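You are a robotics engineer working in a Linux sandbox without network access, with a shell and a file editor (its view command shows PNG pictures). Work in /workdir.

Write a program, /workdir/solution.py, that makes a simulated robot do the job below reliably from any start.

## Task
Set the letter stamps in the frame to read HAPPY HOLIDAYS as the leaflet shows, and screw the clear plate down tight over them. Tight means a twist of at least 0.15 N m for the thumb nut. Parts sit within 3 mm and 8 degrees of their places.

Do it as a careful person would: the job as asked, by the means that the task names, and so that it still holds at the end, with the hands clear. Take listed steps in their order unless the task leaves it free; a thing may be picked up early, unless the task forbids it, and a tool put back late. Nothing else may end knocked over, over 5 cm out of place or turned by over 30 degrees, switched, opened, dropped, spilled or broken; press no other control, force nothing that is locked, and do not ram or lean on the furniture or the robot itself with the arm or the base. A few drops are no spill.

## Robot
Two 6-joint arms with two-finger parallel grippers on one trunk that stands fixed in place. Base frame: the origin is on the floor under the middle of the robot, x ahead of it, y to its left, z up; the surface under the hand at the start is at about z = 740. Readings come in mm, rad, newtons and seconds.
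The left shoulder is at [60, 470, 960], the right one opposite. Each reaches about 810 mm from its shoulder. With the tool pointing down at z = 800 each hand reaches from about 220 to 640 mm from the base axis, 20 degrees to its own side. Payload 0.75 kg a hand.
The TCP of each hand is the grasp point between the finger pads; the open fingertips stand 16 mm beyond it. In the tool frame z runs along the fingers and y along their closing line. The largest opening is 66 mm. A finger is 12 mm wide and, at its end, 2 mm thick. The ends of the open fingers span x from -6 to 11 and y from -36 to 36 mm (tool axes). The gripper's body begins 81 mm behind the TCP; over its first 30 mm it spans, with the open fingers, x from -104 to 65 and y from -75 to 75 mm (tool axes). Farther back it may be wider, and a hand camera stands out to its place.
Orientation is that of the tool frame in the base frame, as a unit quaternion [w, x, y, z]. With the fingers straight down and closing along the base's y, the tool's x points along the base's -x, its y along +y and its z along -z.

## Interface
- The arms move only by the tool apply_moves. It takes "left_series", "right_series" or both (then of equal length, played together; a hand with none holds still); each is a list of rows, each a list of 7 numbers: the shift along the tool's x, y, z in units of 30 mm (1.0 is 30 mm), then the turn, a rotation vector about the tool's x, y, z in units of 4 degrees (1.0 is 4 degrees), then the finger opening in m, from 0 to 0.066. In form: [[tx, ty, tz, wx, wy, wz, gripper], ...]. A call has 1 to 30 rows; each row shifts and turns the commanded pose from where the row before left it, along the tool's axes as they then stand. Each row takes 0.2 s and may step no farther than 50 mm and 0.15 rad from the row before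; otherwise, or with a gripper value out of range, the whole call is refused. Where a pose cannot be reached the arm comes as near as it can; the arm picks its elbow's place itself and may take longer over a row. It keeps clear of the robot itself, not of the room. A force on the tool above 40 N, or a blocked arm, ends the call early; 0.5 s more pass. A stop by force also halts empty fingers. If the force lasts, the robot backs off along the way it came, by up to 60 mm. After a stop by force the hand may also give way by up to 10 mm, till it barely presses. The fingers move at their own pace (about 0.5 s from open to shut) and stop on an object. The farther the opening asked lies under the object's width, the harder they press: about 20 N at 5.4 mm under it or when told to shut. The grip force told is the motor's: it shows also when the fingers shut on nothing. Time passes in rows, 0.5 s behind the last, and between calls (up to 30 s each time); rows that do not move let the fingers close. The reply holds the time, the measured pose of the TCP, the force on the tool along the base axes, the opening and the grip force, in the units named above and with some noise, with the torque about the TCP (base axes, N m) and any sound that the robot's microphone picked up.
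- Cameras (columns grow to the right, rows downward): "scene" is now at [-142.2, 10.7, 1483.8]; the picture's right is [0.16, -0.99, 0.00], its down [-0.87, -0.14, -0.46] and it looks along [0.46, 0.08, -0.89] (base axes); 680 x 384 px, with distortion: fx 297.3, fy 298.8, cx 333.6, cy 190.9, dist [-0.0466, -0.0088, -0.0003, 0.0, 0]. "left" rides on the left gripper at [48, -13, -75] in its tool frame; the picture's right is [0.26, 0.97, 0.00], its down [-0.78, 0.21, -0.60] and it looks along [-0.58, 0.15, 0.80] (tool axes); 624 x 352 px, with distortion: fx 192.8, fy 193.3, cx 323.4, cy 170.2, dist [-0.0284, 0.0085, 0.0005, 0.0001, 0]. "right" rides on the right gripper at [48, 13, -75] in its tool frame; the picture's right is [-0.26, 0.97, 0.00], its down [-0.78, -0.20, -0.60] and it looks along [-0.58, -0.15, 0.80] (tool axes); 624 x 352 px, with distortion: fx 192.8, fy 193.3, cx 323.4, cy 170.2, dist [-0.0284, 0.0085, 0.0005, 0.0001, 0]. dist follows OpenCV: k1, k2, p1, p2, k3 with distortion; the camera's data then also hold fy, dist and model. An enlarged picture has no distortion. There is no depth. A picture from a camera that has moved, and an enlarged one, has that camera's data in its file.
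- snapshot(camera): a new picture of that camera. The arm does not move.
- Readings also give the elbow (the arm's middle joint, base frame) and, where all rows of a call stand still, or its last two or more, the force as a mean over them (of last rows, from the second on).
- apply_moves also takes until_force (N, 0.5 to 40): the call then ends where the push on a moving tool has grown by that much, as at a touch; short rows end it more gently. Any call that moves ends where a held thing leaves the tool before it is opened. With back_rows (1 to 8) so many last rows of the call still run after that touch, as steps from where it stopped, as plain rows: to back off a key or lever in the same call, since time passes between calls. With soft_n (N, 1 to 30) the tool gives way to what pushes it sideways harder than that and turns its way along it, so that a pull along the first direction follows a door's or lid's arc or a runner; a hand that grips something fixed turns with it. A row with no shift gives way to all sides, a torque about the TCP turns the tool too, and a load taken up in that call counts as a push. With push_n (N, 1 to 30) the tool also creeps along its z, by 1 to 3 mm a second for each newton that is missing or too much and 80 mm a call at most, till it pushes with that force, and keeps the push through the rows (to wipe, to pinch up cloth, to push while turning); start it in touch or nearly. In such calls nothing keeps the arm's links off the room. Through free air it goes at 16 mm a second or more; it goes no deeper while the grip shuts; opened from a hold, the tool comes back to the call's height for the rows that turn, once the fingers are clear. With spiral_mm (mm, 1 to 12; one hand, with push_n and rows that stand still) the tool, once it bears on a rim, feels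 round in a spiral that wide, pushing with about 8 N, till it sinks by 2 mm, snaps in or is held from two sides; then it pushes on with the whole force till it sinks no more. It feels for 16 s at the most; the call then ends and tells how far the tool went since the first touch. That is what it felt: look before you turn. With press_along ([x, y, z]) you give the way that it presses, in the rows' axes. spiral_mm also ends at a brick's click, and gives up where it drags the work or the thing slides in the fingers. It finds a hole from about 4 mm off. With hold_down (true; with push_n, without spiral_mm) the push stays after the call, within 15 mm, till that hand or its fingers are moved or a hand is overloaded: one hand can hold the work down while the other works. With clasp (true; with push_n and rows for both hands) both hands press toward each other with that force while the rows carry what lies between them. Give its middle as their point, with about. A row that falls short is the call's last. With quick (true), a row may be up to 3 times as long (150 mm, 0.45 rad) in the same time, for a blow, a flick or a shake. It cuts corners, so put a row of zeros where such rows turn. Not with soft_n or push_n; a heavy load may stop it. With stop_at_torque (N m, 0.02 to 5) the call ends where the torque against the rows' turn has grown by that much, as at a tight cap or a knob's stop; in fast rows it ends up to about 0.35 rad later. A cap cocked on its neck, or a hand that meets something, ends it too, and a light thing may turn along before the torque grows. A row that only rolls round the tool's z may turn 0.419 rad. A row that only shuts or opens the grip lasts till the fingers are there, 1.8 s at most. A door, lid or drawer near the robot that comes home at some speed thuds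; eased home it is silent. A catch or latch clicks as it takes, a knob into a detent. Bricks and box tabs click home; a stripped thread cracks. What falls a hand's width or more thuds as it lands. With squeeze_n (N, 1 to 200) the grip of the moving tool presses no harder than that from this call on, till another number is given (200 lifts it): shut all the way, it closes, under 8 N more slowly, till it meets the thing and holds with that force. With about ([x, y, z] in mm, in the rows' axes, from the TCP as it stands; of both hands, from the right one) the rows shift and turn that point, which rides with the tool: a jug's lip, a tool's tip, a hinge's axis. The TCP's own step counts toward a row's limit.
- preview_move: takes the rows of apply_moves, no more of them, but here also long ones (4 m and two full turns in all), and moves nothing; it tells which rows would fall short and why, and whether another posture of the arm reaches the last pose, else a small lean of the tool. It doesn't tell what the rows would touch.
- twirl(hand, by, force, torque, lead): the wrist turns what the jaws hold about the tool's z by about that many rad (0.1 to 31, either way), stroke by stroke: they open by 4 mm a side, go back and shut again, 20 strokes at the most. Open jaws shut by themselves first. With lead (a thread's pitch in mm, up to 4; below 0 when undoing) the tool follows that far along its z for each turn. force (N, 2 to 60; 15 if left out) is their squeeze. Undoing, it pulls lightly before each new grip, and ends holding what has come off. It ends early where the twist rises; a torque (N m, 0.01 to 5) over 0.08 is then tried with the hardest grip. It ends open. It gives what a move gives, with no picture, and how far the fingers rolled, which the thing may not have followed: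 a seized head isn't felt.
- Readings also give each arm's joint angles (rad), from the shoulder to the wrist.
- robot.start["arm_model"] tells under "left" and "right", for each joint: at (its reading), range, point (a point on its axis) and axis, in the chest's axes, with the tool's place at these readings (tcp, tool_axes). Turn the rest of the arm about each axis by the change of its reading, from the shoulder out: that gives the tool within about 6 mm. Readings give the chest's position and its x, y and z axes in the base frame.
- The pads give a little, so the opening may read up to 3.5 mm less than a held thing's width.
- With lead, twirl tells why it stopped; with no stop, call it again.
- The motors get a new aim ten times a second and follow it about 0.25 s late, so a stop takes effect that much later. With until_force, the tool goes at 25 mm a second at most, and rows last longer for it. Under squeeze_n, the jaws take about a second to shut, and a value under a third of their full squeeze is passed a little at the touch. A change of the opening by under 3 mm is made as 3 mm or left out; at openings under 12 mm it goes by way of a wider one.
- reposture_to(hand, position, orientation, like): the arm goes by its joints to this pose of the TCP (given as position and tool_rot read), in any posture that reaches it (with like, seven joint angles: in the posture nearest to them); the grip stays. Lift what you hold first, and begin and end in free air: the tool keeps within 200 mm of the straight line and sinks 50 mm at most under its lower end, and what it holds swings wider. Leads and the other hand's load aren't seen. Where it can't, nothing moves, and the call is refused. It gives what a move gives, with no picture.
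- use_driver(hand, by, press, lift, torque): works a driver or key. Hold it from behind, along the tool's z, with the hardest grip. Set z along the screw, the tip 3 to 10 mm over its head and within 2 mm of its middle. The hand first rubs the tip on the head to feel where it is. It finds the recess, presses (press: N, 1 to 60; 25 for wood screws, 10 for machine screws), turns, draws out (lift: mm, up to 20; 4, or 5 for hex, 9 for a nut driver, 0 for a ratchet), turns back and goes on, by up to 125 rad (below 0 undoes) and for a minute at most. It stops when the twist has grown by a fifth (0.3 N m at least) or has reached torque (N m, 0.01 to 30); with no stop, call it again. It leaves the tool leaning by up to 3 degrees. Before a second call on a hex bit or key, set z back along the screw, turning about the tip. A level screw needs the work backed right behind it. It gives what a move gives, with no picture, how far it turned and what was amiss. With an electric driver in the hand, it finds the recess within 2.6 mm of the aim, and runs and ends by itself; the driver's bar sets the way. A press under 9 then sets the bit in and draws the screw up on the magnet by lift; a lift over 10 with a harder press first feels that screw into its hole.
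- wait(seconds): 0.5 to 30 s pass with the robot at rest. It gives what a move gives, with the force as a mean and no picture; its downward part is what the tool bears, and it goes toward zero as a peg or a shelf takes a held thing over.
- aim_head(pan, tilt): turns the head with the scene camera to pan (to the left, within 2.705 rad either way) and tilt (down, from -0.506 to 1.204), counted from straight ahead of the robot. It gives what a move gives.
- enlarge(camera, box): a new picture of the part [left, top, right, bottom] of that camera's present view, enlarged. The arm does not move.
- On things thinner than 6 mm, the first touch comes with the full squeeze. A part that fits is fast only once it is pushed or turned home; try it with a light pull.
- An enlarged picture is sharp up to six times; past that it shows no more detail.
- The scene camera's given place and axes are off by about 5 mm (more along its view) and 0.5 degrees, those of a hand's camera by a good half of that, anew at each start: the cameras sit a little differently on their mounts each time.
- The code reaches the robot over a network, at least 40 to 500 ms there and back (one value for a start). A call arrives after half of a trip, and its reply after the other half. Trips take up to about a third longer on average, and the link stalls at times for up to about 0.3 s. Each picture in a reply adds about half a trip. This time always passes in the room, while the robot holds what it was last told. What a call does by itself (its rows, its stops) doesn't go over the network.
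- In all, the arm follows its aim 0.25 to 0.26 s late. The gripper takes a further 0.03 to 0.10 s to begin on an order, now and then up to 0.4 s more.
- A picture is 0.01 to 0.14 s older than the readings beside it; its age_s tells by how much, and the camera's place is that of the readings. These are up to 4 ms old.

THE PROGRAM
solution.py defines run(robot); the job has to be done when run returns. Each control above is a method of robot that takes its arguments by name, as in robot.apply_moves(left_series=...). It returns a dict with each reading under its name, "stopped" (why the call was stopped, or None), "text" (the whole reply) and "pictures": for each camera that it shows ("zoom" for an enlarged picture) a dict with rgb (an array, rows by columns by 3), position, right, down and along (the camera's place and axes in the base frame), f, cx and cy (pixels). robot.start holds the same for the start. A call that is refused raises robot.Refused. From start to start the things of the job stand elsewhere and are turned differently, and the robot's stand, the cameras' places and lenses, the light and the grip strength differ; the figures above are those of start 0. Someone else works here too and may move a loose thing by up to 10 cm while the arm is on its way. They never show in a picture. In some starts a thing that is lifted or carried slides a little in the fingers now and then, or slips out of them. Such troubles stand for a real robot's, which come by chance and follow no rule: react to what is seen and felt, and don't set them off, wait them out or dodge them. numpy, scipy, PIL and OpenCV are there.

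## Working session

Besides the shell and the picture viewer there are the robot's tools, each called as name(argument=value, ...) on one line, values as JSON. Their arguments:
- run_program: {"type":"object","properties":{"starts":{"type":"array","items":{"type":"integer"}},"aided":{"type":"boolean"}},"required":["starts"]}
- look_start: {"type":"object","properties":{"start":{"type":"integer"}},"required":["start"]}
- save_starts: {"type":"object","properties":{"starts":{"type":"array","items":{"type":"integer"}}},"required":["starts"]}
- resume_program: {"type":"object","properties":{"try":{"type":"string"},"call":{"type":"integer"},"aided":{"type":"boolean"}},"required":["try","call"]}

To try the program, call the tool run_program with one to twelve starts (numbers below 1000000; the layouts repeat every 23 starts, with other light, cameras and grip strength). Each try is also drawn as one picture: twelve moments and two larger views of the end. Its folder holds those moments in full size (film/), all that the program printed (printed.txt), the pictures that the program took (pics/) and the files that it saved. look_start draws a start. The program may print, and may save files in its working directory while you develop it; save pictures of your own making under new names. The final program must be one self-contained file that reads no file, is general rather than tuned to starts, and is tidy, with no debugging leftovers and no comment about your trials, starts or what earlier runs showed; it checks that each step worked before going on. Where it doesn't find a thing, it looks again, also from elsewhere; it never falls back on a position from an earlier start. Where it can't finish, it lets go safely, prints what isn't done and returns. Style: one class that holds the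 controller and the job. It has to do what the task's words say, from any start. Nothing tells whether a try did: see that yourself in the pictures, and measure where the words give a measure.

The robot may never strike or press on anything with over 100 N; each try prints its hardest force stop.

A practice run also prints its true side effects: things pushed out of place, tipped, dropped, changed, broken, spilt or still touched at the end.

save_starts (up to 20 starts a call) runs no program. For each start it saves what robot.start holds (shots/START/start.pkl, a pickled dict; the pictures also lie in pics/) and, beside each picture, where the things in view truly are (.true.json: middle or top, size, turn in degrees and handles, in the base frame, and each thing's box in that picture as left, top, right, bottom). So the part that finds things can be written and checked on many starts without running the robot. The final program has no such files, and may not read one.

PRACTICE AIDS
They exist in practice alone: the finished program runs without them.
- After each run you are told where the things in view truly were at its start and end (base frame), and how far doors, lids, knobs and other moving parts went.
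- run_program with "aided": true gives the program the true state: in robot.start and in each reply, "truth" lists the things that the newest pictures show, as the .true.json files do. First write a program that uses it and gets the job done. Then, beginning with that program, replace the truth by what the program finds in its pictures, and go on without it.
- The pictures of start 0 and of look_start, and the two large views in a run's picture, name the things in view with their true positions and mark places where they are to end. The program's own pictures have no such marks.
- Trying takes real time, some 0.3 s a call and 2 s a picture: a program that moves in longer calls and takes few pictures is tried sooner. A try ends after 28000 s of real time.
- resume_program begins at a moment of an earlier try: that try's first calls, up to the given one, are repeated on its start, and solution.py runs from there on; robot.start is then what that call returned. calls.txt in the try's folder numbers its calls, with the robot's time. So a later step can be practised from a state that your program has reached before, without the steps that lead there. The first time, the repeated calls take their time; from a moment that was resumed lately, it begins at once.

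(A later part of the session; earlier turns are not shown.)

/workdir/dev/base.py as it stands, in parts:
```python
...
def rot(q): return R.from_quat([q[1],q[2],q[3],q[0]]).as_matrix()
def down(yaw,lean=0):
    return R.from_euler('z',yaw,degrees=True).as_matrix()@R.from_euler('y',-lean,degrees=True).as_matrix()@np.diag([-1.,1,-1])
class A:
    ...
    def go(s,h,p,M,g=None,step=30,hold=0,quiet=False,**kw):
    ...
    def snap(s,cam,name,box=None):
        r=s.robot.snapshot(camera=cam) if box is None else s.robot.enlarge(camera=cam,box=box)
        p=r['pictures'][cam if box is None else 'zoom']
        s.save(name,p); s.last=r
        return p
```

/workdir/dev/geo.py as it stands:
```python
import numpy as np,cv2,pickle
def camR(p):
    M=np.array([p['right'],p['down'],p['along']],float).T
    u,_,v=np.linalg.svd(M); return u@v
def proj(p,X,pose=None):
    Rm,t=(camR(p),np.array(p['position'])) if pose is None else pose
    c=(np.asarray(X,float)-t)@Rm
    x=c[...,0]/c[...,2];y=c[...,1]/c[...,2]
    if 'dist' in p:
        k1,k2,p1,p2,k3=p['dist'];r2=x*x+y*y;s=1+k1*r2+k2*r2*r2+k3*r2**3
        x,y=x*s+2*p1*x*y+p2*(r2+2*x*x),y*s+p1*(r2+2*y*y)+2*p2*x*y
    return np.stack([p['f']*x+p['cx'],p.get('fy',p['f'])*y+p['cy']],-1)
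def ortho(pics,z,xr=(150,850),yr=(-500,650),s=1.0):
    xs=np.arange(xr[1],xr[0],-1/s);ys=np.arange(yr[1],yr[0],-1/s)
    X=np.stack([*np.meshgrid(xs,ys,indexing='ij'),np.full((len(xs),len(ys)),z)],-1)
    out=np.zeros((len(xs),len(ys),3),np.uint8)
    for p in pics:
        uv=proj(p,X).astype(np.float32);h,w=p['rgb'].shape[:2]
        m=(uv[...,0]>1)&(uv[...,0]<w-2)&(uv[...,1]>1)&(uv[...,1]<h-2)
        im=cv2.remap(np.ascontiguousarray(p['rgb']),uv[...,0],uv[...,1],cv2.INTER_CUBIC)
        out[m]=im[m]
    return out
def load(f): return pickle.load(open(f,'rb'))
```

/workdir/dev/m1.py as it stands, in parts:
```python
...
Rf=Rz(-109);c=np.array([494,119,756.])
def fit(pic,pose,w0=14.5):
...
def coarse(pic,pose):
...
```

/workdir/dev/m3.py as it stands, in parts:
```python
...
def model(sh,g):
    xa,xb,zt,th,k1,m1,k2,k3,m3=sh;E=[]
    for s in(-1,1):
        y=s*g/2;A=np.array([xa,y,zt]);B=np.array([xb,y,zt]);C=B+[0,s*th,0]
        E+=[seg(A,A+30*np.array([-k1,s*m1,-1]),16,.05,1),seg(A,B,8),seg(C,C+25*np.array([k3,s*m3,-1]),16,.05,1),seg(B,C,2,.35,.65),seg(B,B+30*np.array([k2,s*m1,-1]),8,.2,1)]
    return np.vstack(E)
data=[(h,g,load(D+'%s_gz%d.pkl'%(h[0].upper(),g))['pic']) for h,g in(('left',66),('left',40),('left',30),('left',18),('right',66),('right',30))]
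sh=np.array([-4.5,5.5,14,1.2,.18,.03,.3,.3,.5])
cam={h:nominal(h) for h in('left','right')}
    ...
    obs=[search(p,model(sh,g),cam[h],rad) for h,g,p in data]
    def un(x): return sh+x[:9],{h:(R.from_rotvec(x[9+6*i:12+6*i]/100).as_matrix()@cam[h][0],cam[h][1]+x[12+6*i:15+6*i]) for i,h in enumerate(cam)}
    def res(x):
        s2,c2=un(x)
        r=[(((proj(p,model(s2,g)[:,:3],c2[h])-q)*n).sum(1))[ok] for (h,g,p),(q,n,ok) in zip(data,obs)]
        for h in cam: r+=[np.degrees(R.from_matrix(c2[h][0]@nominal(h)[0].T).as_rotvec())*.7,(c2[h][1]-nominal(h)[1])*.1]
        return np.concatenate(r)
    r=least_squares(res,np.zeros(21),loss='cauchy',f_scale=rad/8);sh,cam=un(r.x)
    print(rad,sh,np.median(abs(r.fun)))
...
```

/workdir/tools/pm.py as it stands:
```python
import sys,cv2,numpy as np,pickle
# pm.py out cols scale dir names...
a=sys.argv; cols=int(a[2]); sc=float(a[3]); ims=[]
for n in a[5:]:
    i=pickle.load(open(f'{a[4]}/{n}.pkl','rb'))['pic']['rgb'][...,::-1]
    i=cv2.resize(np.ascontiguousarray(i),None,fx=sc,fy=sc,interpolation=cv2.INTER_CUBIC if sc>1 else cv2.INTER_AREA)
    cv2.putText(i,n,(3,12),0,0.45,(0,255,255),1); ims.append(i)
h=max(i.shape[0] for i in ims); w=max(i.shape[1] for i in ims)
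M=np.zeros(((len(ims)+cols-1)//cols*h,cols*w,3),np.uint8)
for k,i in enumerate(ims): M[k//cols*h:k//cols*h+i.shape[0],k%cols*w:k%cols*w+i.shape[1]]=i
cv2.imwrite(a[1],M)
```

View /workdir/view/a.png

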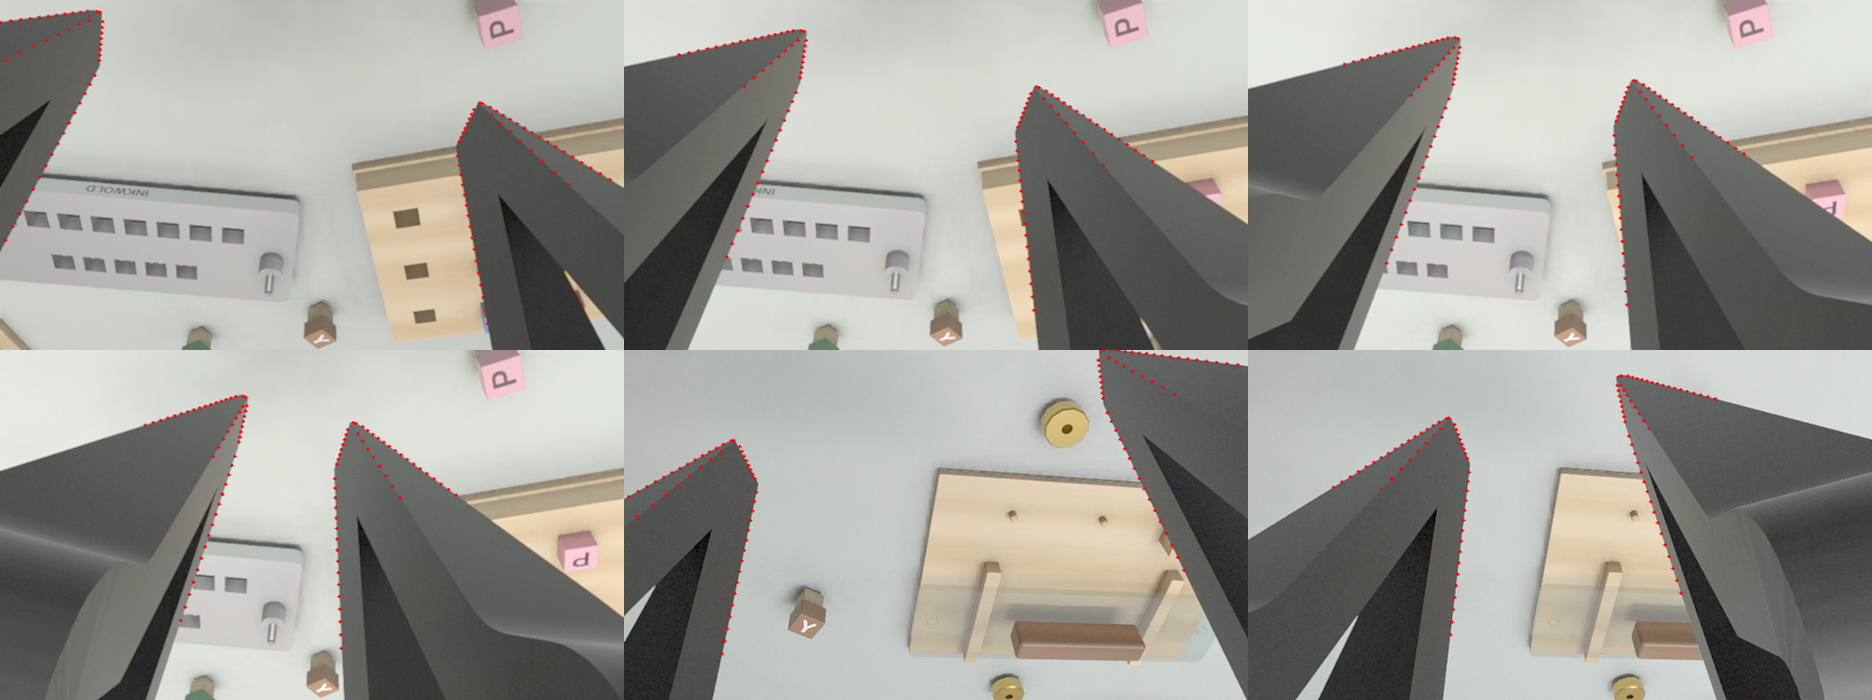

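```bash
cd /workdir; python3 - <<'EOF'
s=open('dev/m3.py').read()
s=s.replace("xa,xb,zt,th,k1,m1,k2,k3,m3=sh","xa,xb,zt,th,k1,m1,k2,k3,m3,zb,yb,y0=sh").replace("y=s*g/2;A=np.array([xa,y,zt]);B=np.array([xb,y,zt])","y=s*(g/2+y0);A=np.array([xa,y,zt]);B=np.array([xb,y+s*yb,zt+zb])")
s=s.replace("[-4.5,5.5,14,1.2,.18,.03,.3,.3,.5]","[-4.5,5.5,15,1.5,.33,.1,.2,.2,.42,1,0,0]").replace("sh+x[:9]","sh+x[:12]").replace("9+6*i:12+6*i","12+6*i:15+6*i").replace("x[12+6*i:15+6*i]) for","x[15+6*i:18+6*i]) for").replace("np.zeros(21)","np.zeros(24)").replace("as_rotvec())*.7,","as_rotvec())*.7,")
open('dev/m3.py','w').write(s)
EOF
python3 dev/m3.py
cat > solution.py <<'EOF'
import sys; sys.path.insert(0,'/workdir/dev')
from base import *
def shots(a,h,n):
    a.snap(h,n,[220,97,428,214])
def run(robot):
    a=A(robot)
    robot.aim_head(pan=0.05,tilt=0.9)
    a.go('right',[150,-700,1030],down(-45),quiet=True)
    a.go('left',[300,300,950],down(-30),quiet=True)
    # pink stamp at 382,367 yaw -173
    M=down(7)
    a.go('left',[382,367,830],M,g=0.04)
    a.go('left',[382,367,800],M,hold=2); shots(a,'left','a0')
    a.go('left',[382,367,778],M,hold=2); shots(a,'left','a1')
    a.go('left',[382,367,778],M,g=0.0,hold=2,squeeze_n=10); shots(a,'left','a2')
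    a.go('left',[382,367,860],M,hold=2); shots(a,'left','a3')
    a.go('left',[382,367,860],M,hold=4,squeeze_n=200); shots(a,'left','a4')
    a.snap('scene','a5',[170,150,283,214])
    a.go('left',[382,367,800],M,hold=2)
    a.go('left',[382,367,765],M,hold=0,until_force=4,step=3); print(a.r['text']); shots(a,'left','a6')
    a.go('left',a.cmd['left'][0],M,hold=2)
    a.go('left',a.cmd['left'][0],M,hold=2,g=0.04)
    a.go('left',[382,367,860],M,hold=2)
    # post
    c=np.array([494,119])+100*np.array([np.cos(np.radians(71)),np.sin(np.radians(71))])
    M=down(-19)
    a.go('left',[*c,860],M,hold=2,g=0.04)
    a.go('left',[*c,810],M,hold=2); shots(a,'left','b0')
    a.go('left',[*c,782],M,hold=2); shots(a,'left','b1')
    a.go('left',[*c,782],M,hold=2,g=0); shots(a,'left','b2')
    for k in range(1,5):
        a.go('left',[c[0]-8*k,c[1],782],M,hold=2,step=4)
    shots(a,'left','b3')
    for k in range(1,5):
        a.go('left',[c[0]-32,c[1],782+8*k],M,hold=2,step=4)
    shots(a,'left','b4')
    a.snap('scene','b5',[230,150,400,246])
    a.go('left',[c[0]-32,c[1],782],M,hold=2,step=4)
    a.go('left',[c[0]-32,c[1],782],M,hold=2,g=0.04)
    a.go('left',[c[0]-32,c[1],882],M,hold=2,g=0.04)
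EOF
```

```text
left (np.float32(844.49927), np.float64(0.75), np.float64(3.0), np.float64(1.5))
right (np.float32(359.94064), np.float64(-1.5), np.float64(3.0), np.float64(-1.5))
10 [-2.935  6.723 15.213  1.469  0.375  0.103  0.181  0.189  0.441  0.486  0.207 -0.12 ] 0.15315502173854567
8 [-3.05   6.582 15.077  1.491  0.374  0.103  0.182  0.192  0.439  0.595  0.213 -0.123] 0.1368480399527295
6 [-3.065  6.566 15.06   1.498  0.374  0.103  0.182  0.192  0.439  0.598  0.21  -0.123] 0.1335032174726033
4 [-3.116  6.51  15.03   1.518  0.373  0.103  0.183  0.193  0.438  0.61   0.208 -0.122] 0.12860328144237204
3 [-3.164  6.458 15.014  1.549  0.373  0.103  0.184  0.194  0.438  0.569  0.202 -0.12 ] 0.1151531943725923
3 [-3.184  6.443 15.003  1.555  0.372  0.103  0.184  0.194  0.437  0.568  0.202 -0.123] 0.11501780850948522
3 [-3.178  6.469 14.993  1.549  0.373  0.103  0.183  0.193  0.439  0.555  0.196 -0.123] 0.11449792934447421
left [0.909 2.353 1.539] [-0.4    0.455 -0.216]
right [-0.909  3.616 -1.54 ] [0.332 0.152 0.11 ]
```

run_program(starts=[9])

```text
start 9: the program ran to its end; ended at 59 s after 42 calls; force stops 0; side effects: none; picture: runs/007_start9/film.png
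truly, at the start (base frame, mm): stamp frame middle [494.0, 119.0, 764.0], turned -109.0 degrees; red letter stamp middle [460.0, 565.0, 755.0], turned -85.0 degrees; red letter stamp middle [600.0, 404.0, 764.0], turned -90.0 degrees; blue letter stamp middle [600.0, 356.0, 764.0], turned -90.0 degrees; green letter stamp middle [617.0, 127.0, 755.0], turned -71.0 degrees; green letter stamp middle [358.0, 519.0, 755.0], turned 20.0 degrees; yellow letter stamp middle [550.0, 404.0, 764.0], turned -90.0 degrees; purple letter stamp middle [550.0, 356.0, 764.0], turned -90.0 degrees; orange letter stamp middle [685.0, 390.0, 755.0], turned -12.0 degrees; pink letter stamp middle [382.0, 367.0, 755.0], turned -173.0 degrees; pink letter stamp middle [500.0, 404.0, 764.0], turned -90.0 degrees; teal letter stamp middle [500.0, 356.0, 764.0], turned -90.0 degrees; brown letter stamp middle [606.0, 230.0, 755.0], turned 24.0 degrees; brown letter stamp middle [583.0, -321.0, 755.0], turned 64.0 degrees; clear keeper plate middle [576.0, -137.0, 774.0], turned -88.0 degrees; thumb nut middle [670.0, -157.0, 747.0], turned -163.0 degrees
truly, at the end (base frame, mm): stamp frame middle [494.0, 119.0, 764.0], turned -109.0 degrees; red letter stamp middle [460.0, 565.0, 755.0], turned -85.0 degrees; red letter stamp middle [600.0, 404.0, 764.0], turned -90.0 degrees; blue letter stamp middle [600.0, 356.0, 764.0], turned -90.0 degrees; green letter stamp middle [617.0, 127.0, 755.0], turned -71.0 degrees; green letter stamp middle [358.0, 519.0, 755.0], turned 20.0 degrees; yellow letter stamp middle [550.0, 404.0, 764.0], turned -90.0 degrees; purple letter stamp middle [550.0, 356.0, 764.0], turned -90.0 degrees; orange letter stamp middle [685.0, 390.0, 755.0], turned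 -12.0 degrees; pink letter stamp middle [385.0, 365.0, 755.0], turned -171.0 degrees; pink letter stamp middle [500.0, 404.0, 764.0], turned -90.0 degrees; teal letter stamp middle [500.0, 356.0, 764.0], turned -90.0 degrees; brown letter stamp middle [606.0, 230.0, 755.0], turned 24.0 degrees; brown letter stamp middle [583.0, -321.0, 755.0], turned 64.0 degrees; clear keeper plate middle [576.0, -137.0, 774.0], turned -88.0 degrees; thumb nut middle [670.0, -157.0, 747.0], turned -163.0 degrees
, 0.0, 2.054, 0.017, 1.461, -0.431]
right_elbow: [44.0, -428.9, 1263.0]
left joints allow a turn about the tool's z of: [3.491, -2.618]
chest position: [-0.1, -0.0, 960.0]
chest axes: [[1.0, 0.0, 0.0001], [0.0, 1.0, 0.0001], [-0.0001, -0.0001, 1.0]]
head pan, tilt: [0.049, 0.902]
stopped in row 10 (left hand): the force on the tool changed by as much as was asked; the commanded pose now lies on the row's line, as far along as the tool got
left [382. 367. 765.] err [ 6.4 -0.9 17.4] [-0.51 -1.06  0.11] F [1.3, -1.2, -0.7] gap 17.0 33.5 t 27.8 None
left [382. 367. 765.] err [ 4.6 -0.5 17.3] [-0.19 -0.59  0.22] F [-2.9, 1.4, -0.7] gap 40.0 0.1 t 29.3 None
left [382. 367. 860.] err [ 0.3 -0.1  8.9] [0.09 0.35 0.22] F [-1.3, -0.1, -5.4] gap 40.0 0.1 t 31.3 None
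left [526.56 213.55 860.  ] err [ 3.44  1.75 21.9 ] [-0.4  -0.98  0.47] F [-11.4, 6.8, -0.7] gap 40.0 0.1 t 34.0 None
left [526.56 213.55 810.  ] err [ 7.24 -0.95 26.6 ] [-0.34 -1.34  0.24] F [3.3, -0.8, 2.5] gap 40.0 0.1 t 35.5 None
left [526.56 213.55 782.  ] err [ 7.44 -1.05 26.4 ] [-0.34 -1.34  0.24] F [2.9, -1.8, 2.5] gap 40.0 0.1 t 37.2 None
left [526.56 213.55 782.  ] err [ 6.74 -0.85 24.5 ] [-0.45 -1.32 -0.11] F [2.3, -2.2, 3.0] gap 0.0 26.0 t 39.0 None
left [518.56 213.55 782.  ] err [ 3.64  0.55 12.5 ] [ 0.09 -0.13 -0.34] F [9.9, -5.7, 0.9] gap 0.0 25.8 t 40.9 None
left [510.56 213.55 782.  ] err [1.74 2.35 4.3 ] [ 0.47  0.73 -0.23] F [11.4, -6.3, -2.5] gap 0.0 25.6 t 42.5 None
left [502.56 213.55 782.  ] err [2.54 3.05 5.  ] [ 0.45  0.62 -0.11] F [12.0, -6.1, -2.6] gap 0.0 25.9 t 44.0 None
left [494.56 213.55 782.  ] err [1.94 3.15 4.4 ] [ 0.57  0.6  -0.23] F [10.9, -6.4, -2.4] gap 0.0 26.0 t 45.5 None
left [494.56 213.55 790.  ] err [1.54 3.15 3.7 ] [ 0.43  0.51 -0.23] F [5.8, -2.3, -3.9] gap 0.0 25.7 t 47.4 None
left [494.56 213.55 798.  ] err [0.64 3.45 2.2 ] [ 0.57  0.6  -0.23] F [2.0, -0.7, -4.8] gap 0.0 25.7 t 48.9 None
left [494.56 213.55 806.  ] err [-0.06  3.95  1.9 ] [ 0.58  0.72 -0.23] F [0.2, 0.1, -3.5] gap 0.0 25.4 t 50.5 None
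left [494.56 213.55 814.  ] err [-0.66  3.75  1.5 ] [ 0.74  0.92 -0.23] F [-1.6, 1.4, -4.9] gap 0.0 25.9 t 52.0 None
left [494.56 213.55 782.  ] err [ 7.44 -1.05 25.4 ] [-0.58 -1.41 -0.23] F [1.1, -0.6, 2.5] gap 0.0 25.9 t 55.3 None
left [494.56 213.55 782.  ] err [ 7.34 -0.15 24.  ] [-0.32 -1.22 -0.23] F [-0.5, 1.3, 1.7] gap 40.0 0.0 t 56.9 None
left [494.56 213.55 882.  ] err [0.04 3.35 1.5 ] [ 0.94  0.77 -0.23] F [-1.4, 1.4, -4.9] gap 40.0 0.0 t 58.8 None
```

```bash
cd /workdir; head -8 runs/007_start9/printed.txt; python3 tools/pm.py view/a.png 3 1 runs/007_start9 a0 a1 a2 a3 a4 a5 a6 b0 b1
```

```text
left [382. 367. 830.] err [-2.8 -0.7  3.7] [-0.11 -0.01 -0.35] F [-7.0, 1.9, 1.9] gap 40.0 0.1 t 10.6 None
left [382. 367. 800.] err [ 3.9 -2.2  6.8] [-0.41 -0.83 -0.23] F [1.4, -0.6, 3.4] gap 40.0 0.1 t 11.9 None
left [382. 367. 778.] err [ 4.8 -2.2  6.5] [-0.41 -0.83 -0.12] F [2.3, -0.5, 3.3] gap 40.0 0.0 t 13.6 None
left [382. 367. 778.] err [ 3.  -1.3  4.7] [-0.08 -0.58 -0.  ] F [-2.0, 0.3, 4.9] gap 17.6 9.4 t 17.0 None
left [382. 367. 860.] err [-4.3  0.7 -6.4] [ 0.51  1.06 -0.12] F [-0.3, 0.0, -5.6] gap 17.6 8.6 t 19.0 None
left [382. 367. 860.] err [-3.3  1.  -5.8] [ 0.29  0.94 -0.12] F [-1.4, -0.8, -5.3] gap 17.0 32.7 t 21.1 None
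left [382. 367. 800.] err [ 5.  -1.4  6.4] [-0.3  -0.71 -0.  ] F [2.1, -1.3, 3.3] gap 17.0 33.1 t 23.3 None
left [382. 367. 765.] err [ 6.5 -0.9 17.3] [-0.51 -1.06 -0.  ] F [0.7, 0.3, 4.2] gap 16.9 33.2 t 26.1 stopped in row 10 (left hand): the force on the tool changed by as much as was asked; the commanded pose now lies on the row's line, as far along as the tool got
```

View /workdir/view/a.png

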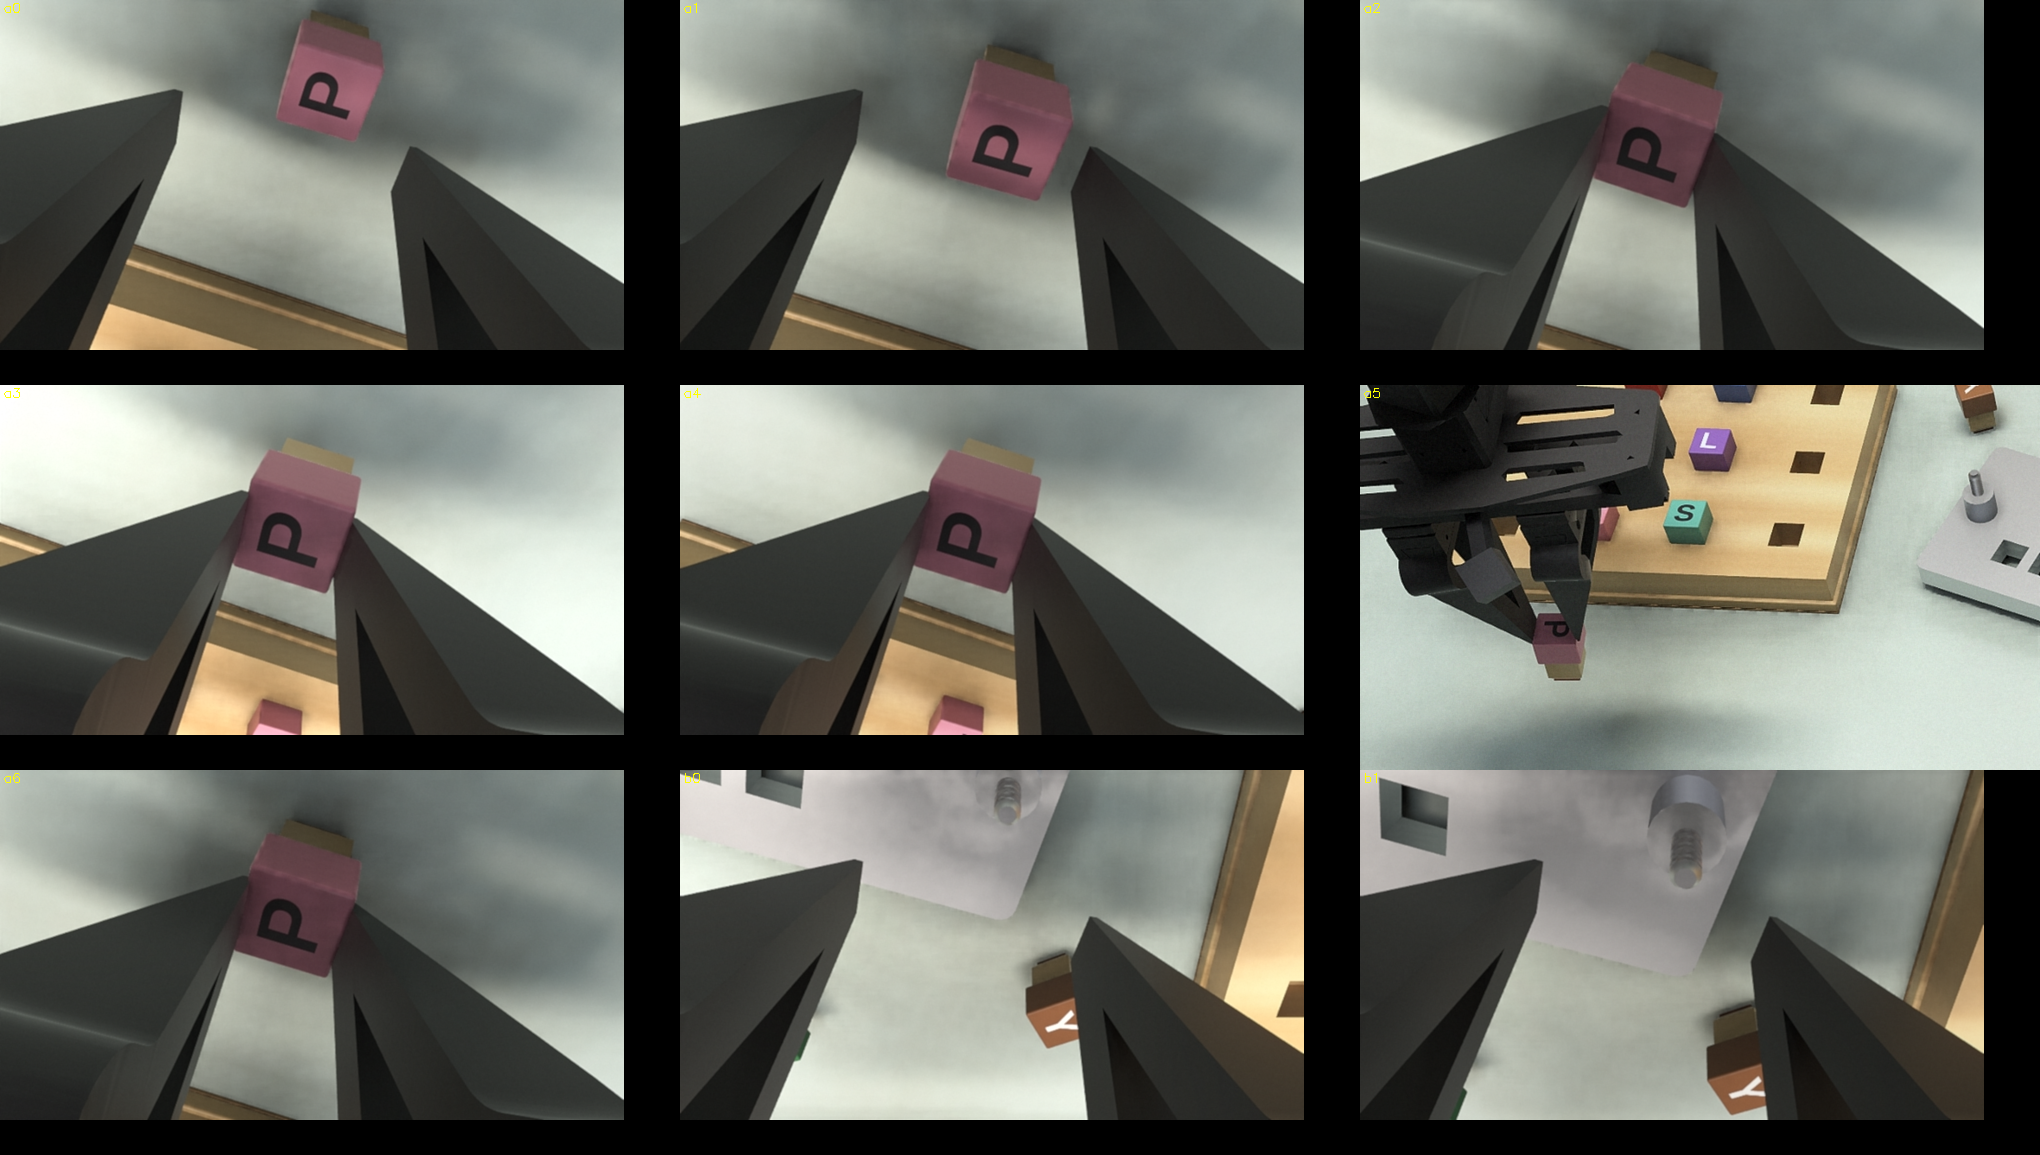

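```bash
cd /workdir
cat > solution.py <<'EOF'
import sys; sys.path.insert(0,'/workdir/dev')
from base import *
def shots(a,h,n):
    a.snap(h,n,[220,97,428,214])
def run(robot):
    a=A(robot)
    robot.aim_head(pan=0.05,tilt=0.9)
    a.go('right',[150,-700,1030],down(-45),quiet=True)
    a.go('left',[300,300,950],down(-30),quiet=True)
    log=[]
    def step(p,M,**k):
        a.go('left',p,M,quiet=True,**k); n='h%d'%len(log); a.snap('left',n,[167,30,479,206]); log.append((p,M,n))
    M=down(-109);p=np.array([470,130,830.])
    step(p,M)
    for ax in range(3):
        for d in [2,4,6,8,10,12,16,20,16,12,8,4,0,-4,-8,-12,-8,-4,0]:
            q=p.copy();q[ax]+=d*(1.5 if ax==2 else 1);step(q,M,hold=2)
    pickle.dump(log,open('log.pkl','wb'))
    c=np.array([494,119])+100*np.array([np.cos(np.radians(71)),np.sin(np.radians(71))])
    M=down(-19)
    a.go('left',[*c,860],M,hold=2,g=0.04)
    a.go('left',[*c,800],M,hold=2); shots(a,'left','b0')
    a.go('left',[*c,770],M,hold=2); shots(a,'left','b1')
    a.go('left',[*c,770],M,hold=2,g=0); shots(a,'left','b2')
    for k in range(1,5):
        a.go('left',[c[0]-8*k,c[1],770],M,hold=2,step=4)
    shots(a,'left','b3')
    for k in range(1,5):
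        a.go('left',[c[0]-32,c[1],770+12*k],M,hold=2,step=4)
    shots(a,'left','b4')
    a.snap('scene','b5',[230,150,400,246])
    a.go('left',[c[0]-32,c[1],770],M,hold=2,step=4)
    a.go('left',[c[0]-32,c[1],770],M,hold=2,g=0.04)
    a.go('left',[c[0]-32,c[1],882],M,hold=2,g=0.04)
EOF
```

```text
(no output)
```

run_program(starts=[9])

```text
start 9: the program ran to its end; ended at 138 s after 140 calls; force stops 0; side effects: none; picture: runs/008_start9/film.png
truly, at the start (base frame, mm): stamp frame middle [494.0, 119.0, 764.0], turned -109.0 degrees; red letter stamp middle [460.0, 565.0, 755.0], turned -85.0 degrees; red letter stamp middle [600.0, 404.0, 764.0], turned -90.0 degrees; blue letter stamp middle [600.0, 356.0, 764.0], turned -90.0 degrees; green letter stamp middle [617.0, 127.0, 755.0], turned -71.0 degrees; green letter stamp middle [358.0, 519.0, 755.0], turned 20.0 degrees; yellow letter stamp middle [550.0, 404.0, 764.0], turned -90.0 degrees; purple letter stamp middle [550.0, 356.0, 764.0], turned -90.0 degrees; orange letter stamp middle [685.0, 390.0, 755.0], turned -12.0 degrees; pink letter stamp middle [382.0, 367.0, 755.0], turned -173.0 degrees; pink letter stamp middle [500.0, 404.0, 764.0], turned -90.0 degrees; teal letter stamp middle [500.0, 356.0, 764.0], turned -90.0 degrees; brown letter stamp middle [606.0, 230.0, 755.0], turned 24.0 degrees; brown letter stamp middle [583.0, -321.0, 755.0], turned 64.0 degrees; clear keeper plate middle [576.0, -137.0, 774.0], turned -88.0 degrees; thumb nut middle [670.0, -157.0, 747.0], turned -163.0 degrees
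truly, at the end (base frame, mm): stamp frame middle [476.0, 113.0, 764.0], turned -101.0 degrees; red letter stamp middle [460.0, 565.0, 755.0], turned -85.0 degrees; red letter stamp middle [600.0, 404.0, 764.0], turned -90.0 degrees; blue letter stamp middle [600.0, 356.0, 764.0], turned -90.0 degrees; green letter stamp middle [617.0, 127.0, 755.0], turned -71.0 degrees; green letter stamp middle [358.0, 519.0, 755.0], turned 20.0 degrees; yellow letter stamp middle [550.0, 404.0, 764.0], turned -90.0 degrees; purple letter stamp middle [550.0, 356.0, 764.0], turned -90.0 degrees; orange letter stamp middle [685.0, 390.0, 755.0], turned -12.0 degrees; pink letter stamp middle [382.0, 367.0, 755.0], turned -173.0 degrees; pink letter stamp middle [500.0, 404.0, 764.0], turned -90.0 degrees; teal letter stamp middle [500.0, 356.0, 764.0], turned -90.0 degrees; brown letter stamp middle [606.0, 230.0, 755.0], turned 24.0 degrees; brown letter stamp middle [583.0, -321.0, 755.0], turned 64.0 degrees; clear keeper plate middle [576.0, -137.0, 774.0], turned -88.0 degrees; thumb nut middle [670.0, -157.0, 747.0], turned -163.0 degrees
left [526.56 213.55 860.  ] err [ -4.46   2.05 -18.8 ] [ 0.98  1.69 -0.34] F [1.3, -0.4, -4.2] gap 40.0 0.0 t 110.7 None
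left [526.56 213.55 800.  ] err [ 2.94 -1.35  7.1 ] [-0.23 -0.66 -0.34] F [2.5, -1.8, 3.6] gap 40.0 0.0 t 112.2 None
left [526.56 213.55 770.  ] err [ 2.54 -0.85  5.9 ] [-0.21 -0.55 -0.34] F [0.9, -0.6, 2.0] gap 40.0 0.1 t 113.9 None
left [526.56 213.55 770.  ] err [3.04 1.85 4.1 ] [ 0.26 -0.51  0.11] F [-7.8, 5.1, 3.6] gap 15.6 33.6 t 115.8 None
left [518.56 213.55 770.  ] err [10.14  2.45  4.  ] [-0.11 -1.38  0.47] F [16.7, -6.2, 5.0] gap 15.6 32.6 t 117.6 None
left [510.56 213.55 770.  ] err [10.54  4.45  3.8 ] [ 0.04 -1.17  0.7 ] F [17.7, -6.4, 4.7] gap 15.6 33.1 t 119.2 None
left [502.56 213.55 770.  ] err [11.34  5.55  3.4 ] [ 0.26 -1.21  0.7 ] F [18.4, -4.8, 4.3] gap 15.6 33.1 t 120.8 None
left [494.56 213.55 770.  ] err [11.54  6.55  3.4 ] [ 0.26 -1.21  0.7 ] F [17.8, -5.1, 3.8] gap 15.6 32.9 t 122.3 None
left [494.56 213.55 782.  ] err [ 4.64  6.65 -8.4 ] [ 0.81 -0.02  0.47] F [11.4, -3.0, -3.0] gap 15.5 33.2 t 124.4 None
left [494.56 213.55 794.  ] err [ -2.56   6.95 -20.4 ] [1.68 1.69 0.36] F [8.9, -3.5, -8.8] gap 15.5 33.6 t 126.1 None
left [494.56 213.55 806.  ] err [ -5.36   6.55 -24.4 ] [1.87 2.13 0.23] F [8.7, -4.0, -9.7] gap 15.7 32.8 t 127.8 None
left [494.56 213.55 818.  ] err [ -7.26   7.55 -26.5 ] [2.19 2.66 0.23] F [1.3, -0.3, -10.7] gap 16.1 32.8 t 129.6 None
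left [494.56 213.55 770.  ] err [2.44 2.15 4.6 ] [ 0.41 -0.3  -0.11] F [0.9, 0.3, 7.2] gap 15.5 33.0 t 133.8 None
left [494.56 213.55 770.  ] err [2.34 1.35 4.6 ] [ 0.34 -0.06 -0.11] F [-1.5, 1.0, 0.1] gap 39.5 0.1 t 136.1 None
left [494.56 213.55 882.  ] err [ -1.86   3.85 -16.9 ] [ 1.15  1.32 -0.11] F [-2.4, 1.2, -3.7] gap 39.5 0.1 t 138.1 None
```

```bash
cd /workdir
cat > dev/kin.py <<'EOF'
import numpy as np
from scipy.spatial.transform import Rotation as R
class Kin:
    def __init__(s,m):
        k=[0,1,3,4,5,6]
        s.at=np.array(m['at'])[k];s.rng=np.array(m['range'])[k];s.pt=np.array(m['point'])[k]+[0,0,960];s.ax=np.array(m['axis'])[k]
        s.ax/=np.linalg.norm(s.ax,axis=1,keepdims=True)
        s.tcp=np.array(m['tcp'])+[0,0,960];u,_,v=np.linalg.svd(np.array(m['tool_axes']).T);s.M=u@v
    def fk(s,q):
        Rm=np.eye(3);t=np.zeros(3);A=[];P=[]
        for j in range(6):
            A.append(Rm@s.ax[j]);P.append(Rm@s.pt[j]+t)
            r=R.from_rotvec(s.ax[j]*(q[j]-s.at[j])).as_matrix()
            t=t+Rm@(s.pt[j]-r@s.pt[j]);Rm=Rm@r
        p=Rm@s.tcp+t;A=np.array(A);P=np.array(P)
        return p,Rm@s.M,np.vstack([np.cross(A,p-P).T,A.T])
    def ik(s,p,M,q):
        q=np.array(q,float)
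        for i in range(30):
            a,B,J=s.fk(q);e=np.r_[p-a,R.from_matrix(M@B.T).as_rotvec()]
            q+=np.clip(np.linalg.solve(J,e),-.3,.3)
            if abs(e).max()<1e-5:break
        return q
def q6(r,h): return np.array(r[h+'_joint angles'])[[0,1,3,4,5,6]]
EOF
cat > dev/m4.py <<'EOF'
import sys; sys.path.insert(0,'dev')
from m1 import *
from kin import *
from base import rot
K=Kin(load('shots/9/start.pkl')['arm_model']['left'])
print(K.pt,K.ax,K.at,K.fk(np.zeros(6))[:2])
D='runs/008_start9/';log=load(D+'log.pkl');prev=None
for p,M,n in log:
    d=load(D+n+'.pkl');pic=d['pic'];r=d['r']
    p0=(Rf.T@camR(pic),Rf.T@(pic['position']-c))
    pp=coarse(pic,p0) if prev is None else (prev[0]@p0[0],p0[1]+prev[1])
    pp,w,e,ok=fit(pic,pp);prev=(pp[0]@p0[0].T,pp[1]-p0[1])
    q=q6(r,'left');qc=K.ik(p,M,q);qm=K.ik(np.array(r['left_position']),rot(r['left_tool_rot']),q)
    off=camR(pic).T@(np.array(r['left_position'])-pic['position']) if n=='h0' else off
    dt=Rf@(pp[1]+pp[0]@off-p0[1]-p0[0]@off)
    print(n,p-log[0][0],'dq',np.round((qc-q)*1000).astype(int),'true-read',dt,np.degrees(R.from_matrix(Rf@prev[0]@Rf.T).as_rotvec()),'fk',K.fk(q)[0]-r['left_position'] if n=='h0' else '')
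EOF
python3 dev/m4.py | sed 's/  */ /g'
```

```text
[[ 60. 470. 912. ]
 [ 60. 470. 960. ]
 [ 141.5 440.3 1253.3]
 [ 328.9 372.2 1237.8]
 [ 422.6 338.1 1230.1]
 [ 421.3 338.5 1125.3]] [[ 0. 0. -1. ]
 [ 0.34 0.94 0. ]
 [ 0.34 0.94 0. ]
 [-0.94 0.34 0.08]
 [ 0.34 0.94 -0. ]
 [ 0.01 -0. 1. ]] [0.35 0.09 1.56 0. 1.51 0.35] (array([ 119.41, 469.97, 1759.82]), array([[ 1., 0., -0.],
 [-0., 1., -0.],
 [ 0., 0., 1.]]))
h0 [0. 0. 0.] dq [ 4 5 -1 8 -8 -9] true-read [ 1.96 -3.01 -2.73] [-2.84 -1.91 1.56] fk [ 0.27 0.67 -0.29]
h1 [2. 0. 0.] dq [ 1 0 9 8 -9 -9] true-read [ 2.12 -2.94 -2.81] [-2.85 -1.93 1.54] fk 
h2 [4. 0. 0.] dq [-1 1 7 8 -8 -9] true-read [ 2.16 -3.22 -2.9 ] [-2.89 -1.94 1.54] fk 
h3 [6. 0. 0.] dq [ -3 -1 7 8 -10 -7] true-read [ 2.02 -3.35 -2.87] [-2.87 -2. 1.54] fk 
h4 [8. 0. 0.] dq [-1 0 6 8 -7 -7] true-read [ 2.16 -3.19 -3.02] [-2.87 -1.99 1.53] fk 
h5 [10. 0. 0.] dq [-1 1 3 8 -8 -7] true-read [ 2.05 -3.06 -2.91] [-2.84 -2.03 1.54] fk 
h6 [12. 0. 0.] dq [-3 0 6 8 -9 -6] true-read [ 1.78 -3.01 -2.86] [-2.83 -2.05 1.52] fk 
h7 [16. 0. 0.] dq [-1 -2 7 8 -8 -7] true-read [ 1.93 -2.98 -2.74] [-2.82 -2.04 1.53] fk 
h8 [20. 0. 0.] dq [ -3 -1 8 8 -10 -7] true-read [ 2.03 -3.08 -2.81] [-2.77 -2.06 1.52] fk 
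h9 [16. 0. 0.] dq [ 2 -12 14 8 -8 -2] true-read [ 1.95 -3.25 -2.67] [-2.8 -2.12 1.55] fk 
h10 [12. 0. 0.] dq [ 3 -24 20 8 -12 1] true-read [ 2.12 -3.13 -2.81] [-2.83 -2.06 1.55] fk 
h11 [8. 0. 0.] dq [ 4 -35 17 8 -9 2] true-read [ 2.28 -3.3 -3.07] [-2.81 -2.04 1.56] fk 
h12 [4. 0. 0.] dq [ 4 -39 19 8 -10 0] true-read [ 2.11 -3.26 -2.85] [-2.82 -2.02 1.57] fk 
h13 [0. 0. 0.] dq [ 5 -37 15 8 -10 0] true-read [ 2.19 -3.34 -2.9 ] [-2.81 -1.93 1.56] fk 
h14 [-4. 0. 0.] dq [ 4 -39 17 8 -11 1] true-read [ 2.31 -3.51 -2.96] [-2.85 -1.92 1.56] fk 
h15 [-8. 0. 0.] dq [ 4 -36 11 8 -8 0] true-read [ 1.99 -3.45 -3.07] [-2.83 -1.93 1.6 ] fk 
h16 [-12. 0. 0.] dq [ 4 -35 10 8 -6 0] true-read [ 2.25 -3.57 -2.96] [-2.8 -1.9 1.6] fk 
h17 [-8. 0. 0.] dq [ -1 -24 -6 8 1 -5] true-read [ 2.18 -3.45 -2.97] [-2.79 -1.89 1.61] fk 
h18 [-4. 0. 0.] dq [ -1 -13 -6 8 1 -6] true-read [ 2.04 -3.09 -3.15] [-2.86 -1.93 1.58] fk 
h19 [0. 0. 0.] dq [-2 -1 -4 8 0 -7] true-read [ 2.04 -3.2 -3.01] [-2.87 -1.91 1.56] fk 
h20 [0. 2. 0.] dq [-1 -6 5 8 -4 -7] true-read [ 2.34 -3.28 -2.91] [-2.84 -1.87 1.55] fk 
h21 [0. 4. 0.] dq [ -2 -11 9 8 -8 -6] true-read [ 2.05 -3.18 -2.97] [-2.86 -1.94 1.55] fk 
h22 [0. 6. 0.] dq [ -2 -15 11 8 -7 -8] true-read [ 2.26 -3.17 -2.9 ] [-2.83 -1.92 1.58] fk 
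h23 [0. 8. 0.] dq [ -1 -20 11 8 -7 -7] true-read [ 2.23 -3.28 -2.91] [-2.82 -1.95 1.58] fk 
h24 [ 0. 10. 0.] dq [ -1 -24 7 8 -6 -5] true-read [ 2.4 -3.19 -3.1 ] [-2.76 -1.99 1.6 ] fk 
h25 [ 0. 12. 0.] dq [ -2 -27 11 8 -6 -6] true-read [ 2.19 -3.23 -3.12] [-2.76 -2.01 1.59] fk 
h26 [ 0. 16. 0.] dq [ -1 -32 9 8 -6 -7] true-read [ 2.27 -3.02 -3.22] [-2.69 -2. 1.63] fk 
h27 [ 0. 20. 0.] dq [ -2 -33 9 8 -8 -8] true-read [ 2.4 -3.22 -3.22] [-2.75 -2.05 1.62] fk 
h28 [ 0. 16. 0.] dq [ 2 -25 -7 8 0 -2] true-read [ 2.24 -3.23 -3.13] [-2.75 -2.03 1.61] fk 
h29 [ 0. 12. 0.] dq [ 3 -15 -6 8 1 -1] true-read [ 2.42 -3.01 -3.19] [-2.73 -2. 1.59] fk 
h30 [0. 8. 0.] dq [ 4 -7 -6 8 2 0] true-read [ 2.17 -3.29 -3.15] [-2.8 -1.95 1.58] fk 
h31 [0. 4. 0.] dq [ 3 2 -7 8 3 -1] true-read [ 2.09 -3.24 -3.03] [-2.86 -1.94 1.59] fk 
h32 [0. 0. 0.] dq [ 4 8 -10 8 2 -2] true-read [ 2.26 -3.4 -3.02] [-2.86 -1.91 1.57] fk 
h33 [ 0. -4. 0.] dq [ 3 6 -4 8 1 -1] true-read [ 2.13 -3.09 -3.04] [-2.9 -1.89 1.54] fk 
h34 [ 0. -8. 0.] dq [ 2 4 -5 8 1 -2] true-read [ 1.86 -3.05 -2.93] [-2.9 -1.93 1.53] fk 
h35 [ 0. -12. 0.] dq [ 3 5 -4 8 1 -1] true-read [ 1.87 -3.55 -2.71] [-2.87 -1.87 1.54] fk 
h36 [ 0. -8. 0.] dq [-3 -6 9 8 -6 -7] true-read [ 2. -3.46 -2.71] [-2.92 -1.91 1.54] fk 
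h37 [ 0. -4. 0.] dq [ -2 -15 12 8 -8 -8] true-read [ 2.31 -3.41 -2.87] [-2.86 -1.92 1.55] fk 
h38 [0. 0. 0.] dq [ -2 -23 11 8 -7 -7] true-read [ 2.26 -3.46 -2.94] [-2.83 -1.9 1.56] fk 
h39 [0. 0. 3.] dq [ -2 -27 7 8 0 -7] true-read [ 2.19 -3.44 -2.96] [-2.84 -1.92 1.56] fk 
h40 [0. 0. 6.] dq [ -2 -31 4 8 0 -7] true-read [ 2.18 -3.34 -3.11] [-2.84 -1.93 1.54] fk 
h41 [0. 0. 9.] dq [ -2 -34 2 8 -1 -7] true-read [ 1.96 -3.3 -3.05] [-2.82 -1.93 1.58] fk 
h42 [ 0. 0. 12.] dq [ -2 -36 -2 8 0 -7] true-read [ 2.02 -3.17 -3.11] [-2.83 -1.92 1.54] fk 
h43 [ 0. 0. 15.] dq [ -2 -36 -1 8 -2 -6] true-read [ 2.03 -3.16 -3.14] [-2.85 -1.95 1.54] fk 
h44 [ 0. 0. 18.] dq [ -2 -33 -2 8 0 -6] true-read [ 2.21 -3. -3. ] [-2.8 -1.91 1.55] fk 
h45 [ 0. 0. 24.] dq [ 0 -33 -7 8 1 -6] true-read [ 2.17 -2.91 -3.08] [-2.83 -1.93 1.55] fk 
h46 [ 0. 0. 30.] dq [ 0 -33 -8 8 2 -6] true-read [ 1.96 -3.18 -3.12] [-2.83 -1.93 1.52] fk 
h47 [ 0. 0. 24.] dq [ 0 -26 2 8 -8 -6] true-read [ 1.97 -3.2 -3.18] [-2.87 -1.94 1.55] fk 
h48 [ 0. 0. 18.] dq [ 0 -18 8 8 -6 -6] true-read [ 2.06 -3.23 -3. ] [-2.88 -1.93 1.53] fk 
h49 [ 0. 0. 12.] dq [ 0 -10 11 8 -9 -6] true-read [ 2.25 -3.28 -3.03] [-2.9 -1.91 1.51] fk 
h50 [0. 0. 6.] dq [ 0 -2 9 8 -7 -6] true-read [ 2.08 -3.12 -2.93] [-2.88 -1.88 1.54] fk 
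h51 [0. 0. 0.] dq [ 0 6 8 8 -7 -6] true-read [ 2.21 -3.37 -2.82] [-2.9 -1.9 1.53] fk 
h52 [ 0. 0. -6.] dq [ 0 6 13 8 -8 -6] true-read [ 2.44 -3.32 -2.89] [-2.87 -1.89 1.55] fk 
h53 [ 0. 0. -12.] dq [ 0 4 11 8 -6 -6] true-read [ 2. -3.25 -2.93] [-2.91 -1.94 1.55] fk 
h54 [ 0. 0. -18.] dq [ 0 4 13 8 -8 -6] true-read [ 2.14 -3.26 -2.93] [-2.91 -1.92 1.55] fk 
h55 [ 0. 0. -12.] dq [ 0 -6 9 8 -1 -6] true-read [ 2.24 -3.3 -2.95] [-2.9 -1.92 1.56] fk 
h56 [ 0. 0. -6.] dq [ 0 -15 4 8 1 -6] true-read [ 2.1 -3.43 -2.78] [-2.86 -1.92 1.56] fk 
h57 [0. 0. 0.] dq [ 0 -23 -1 8 0 -6] true-read [ 1.94 -3.25 -2.83] [-2.85 -1.97 1.57] fk 
```

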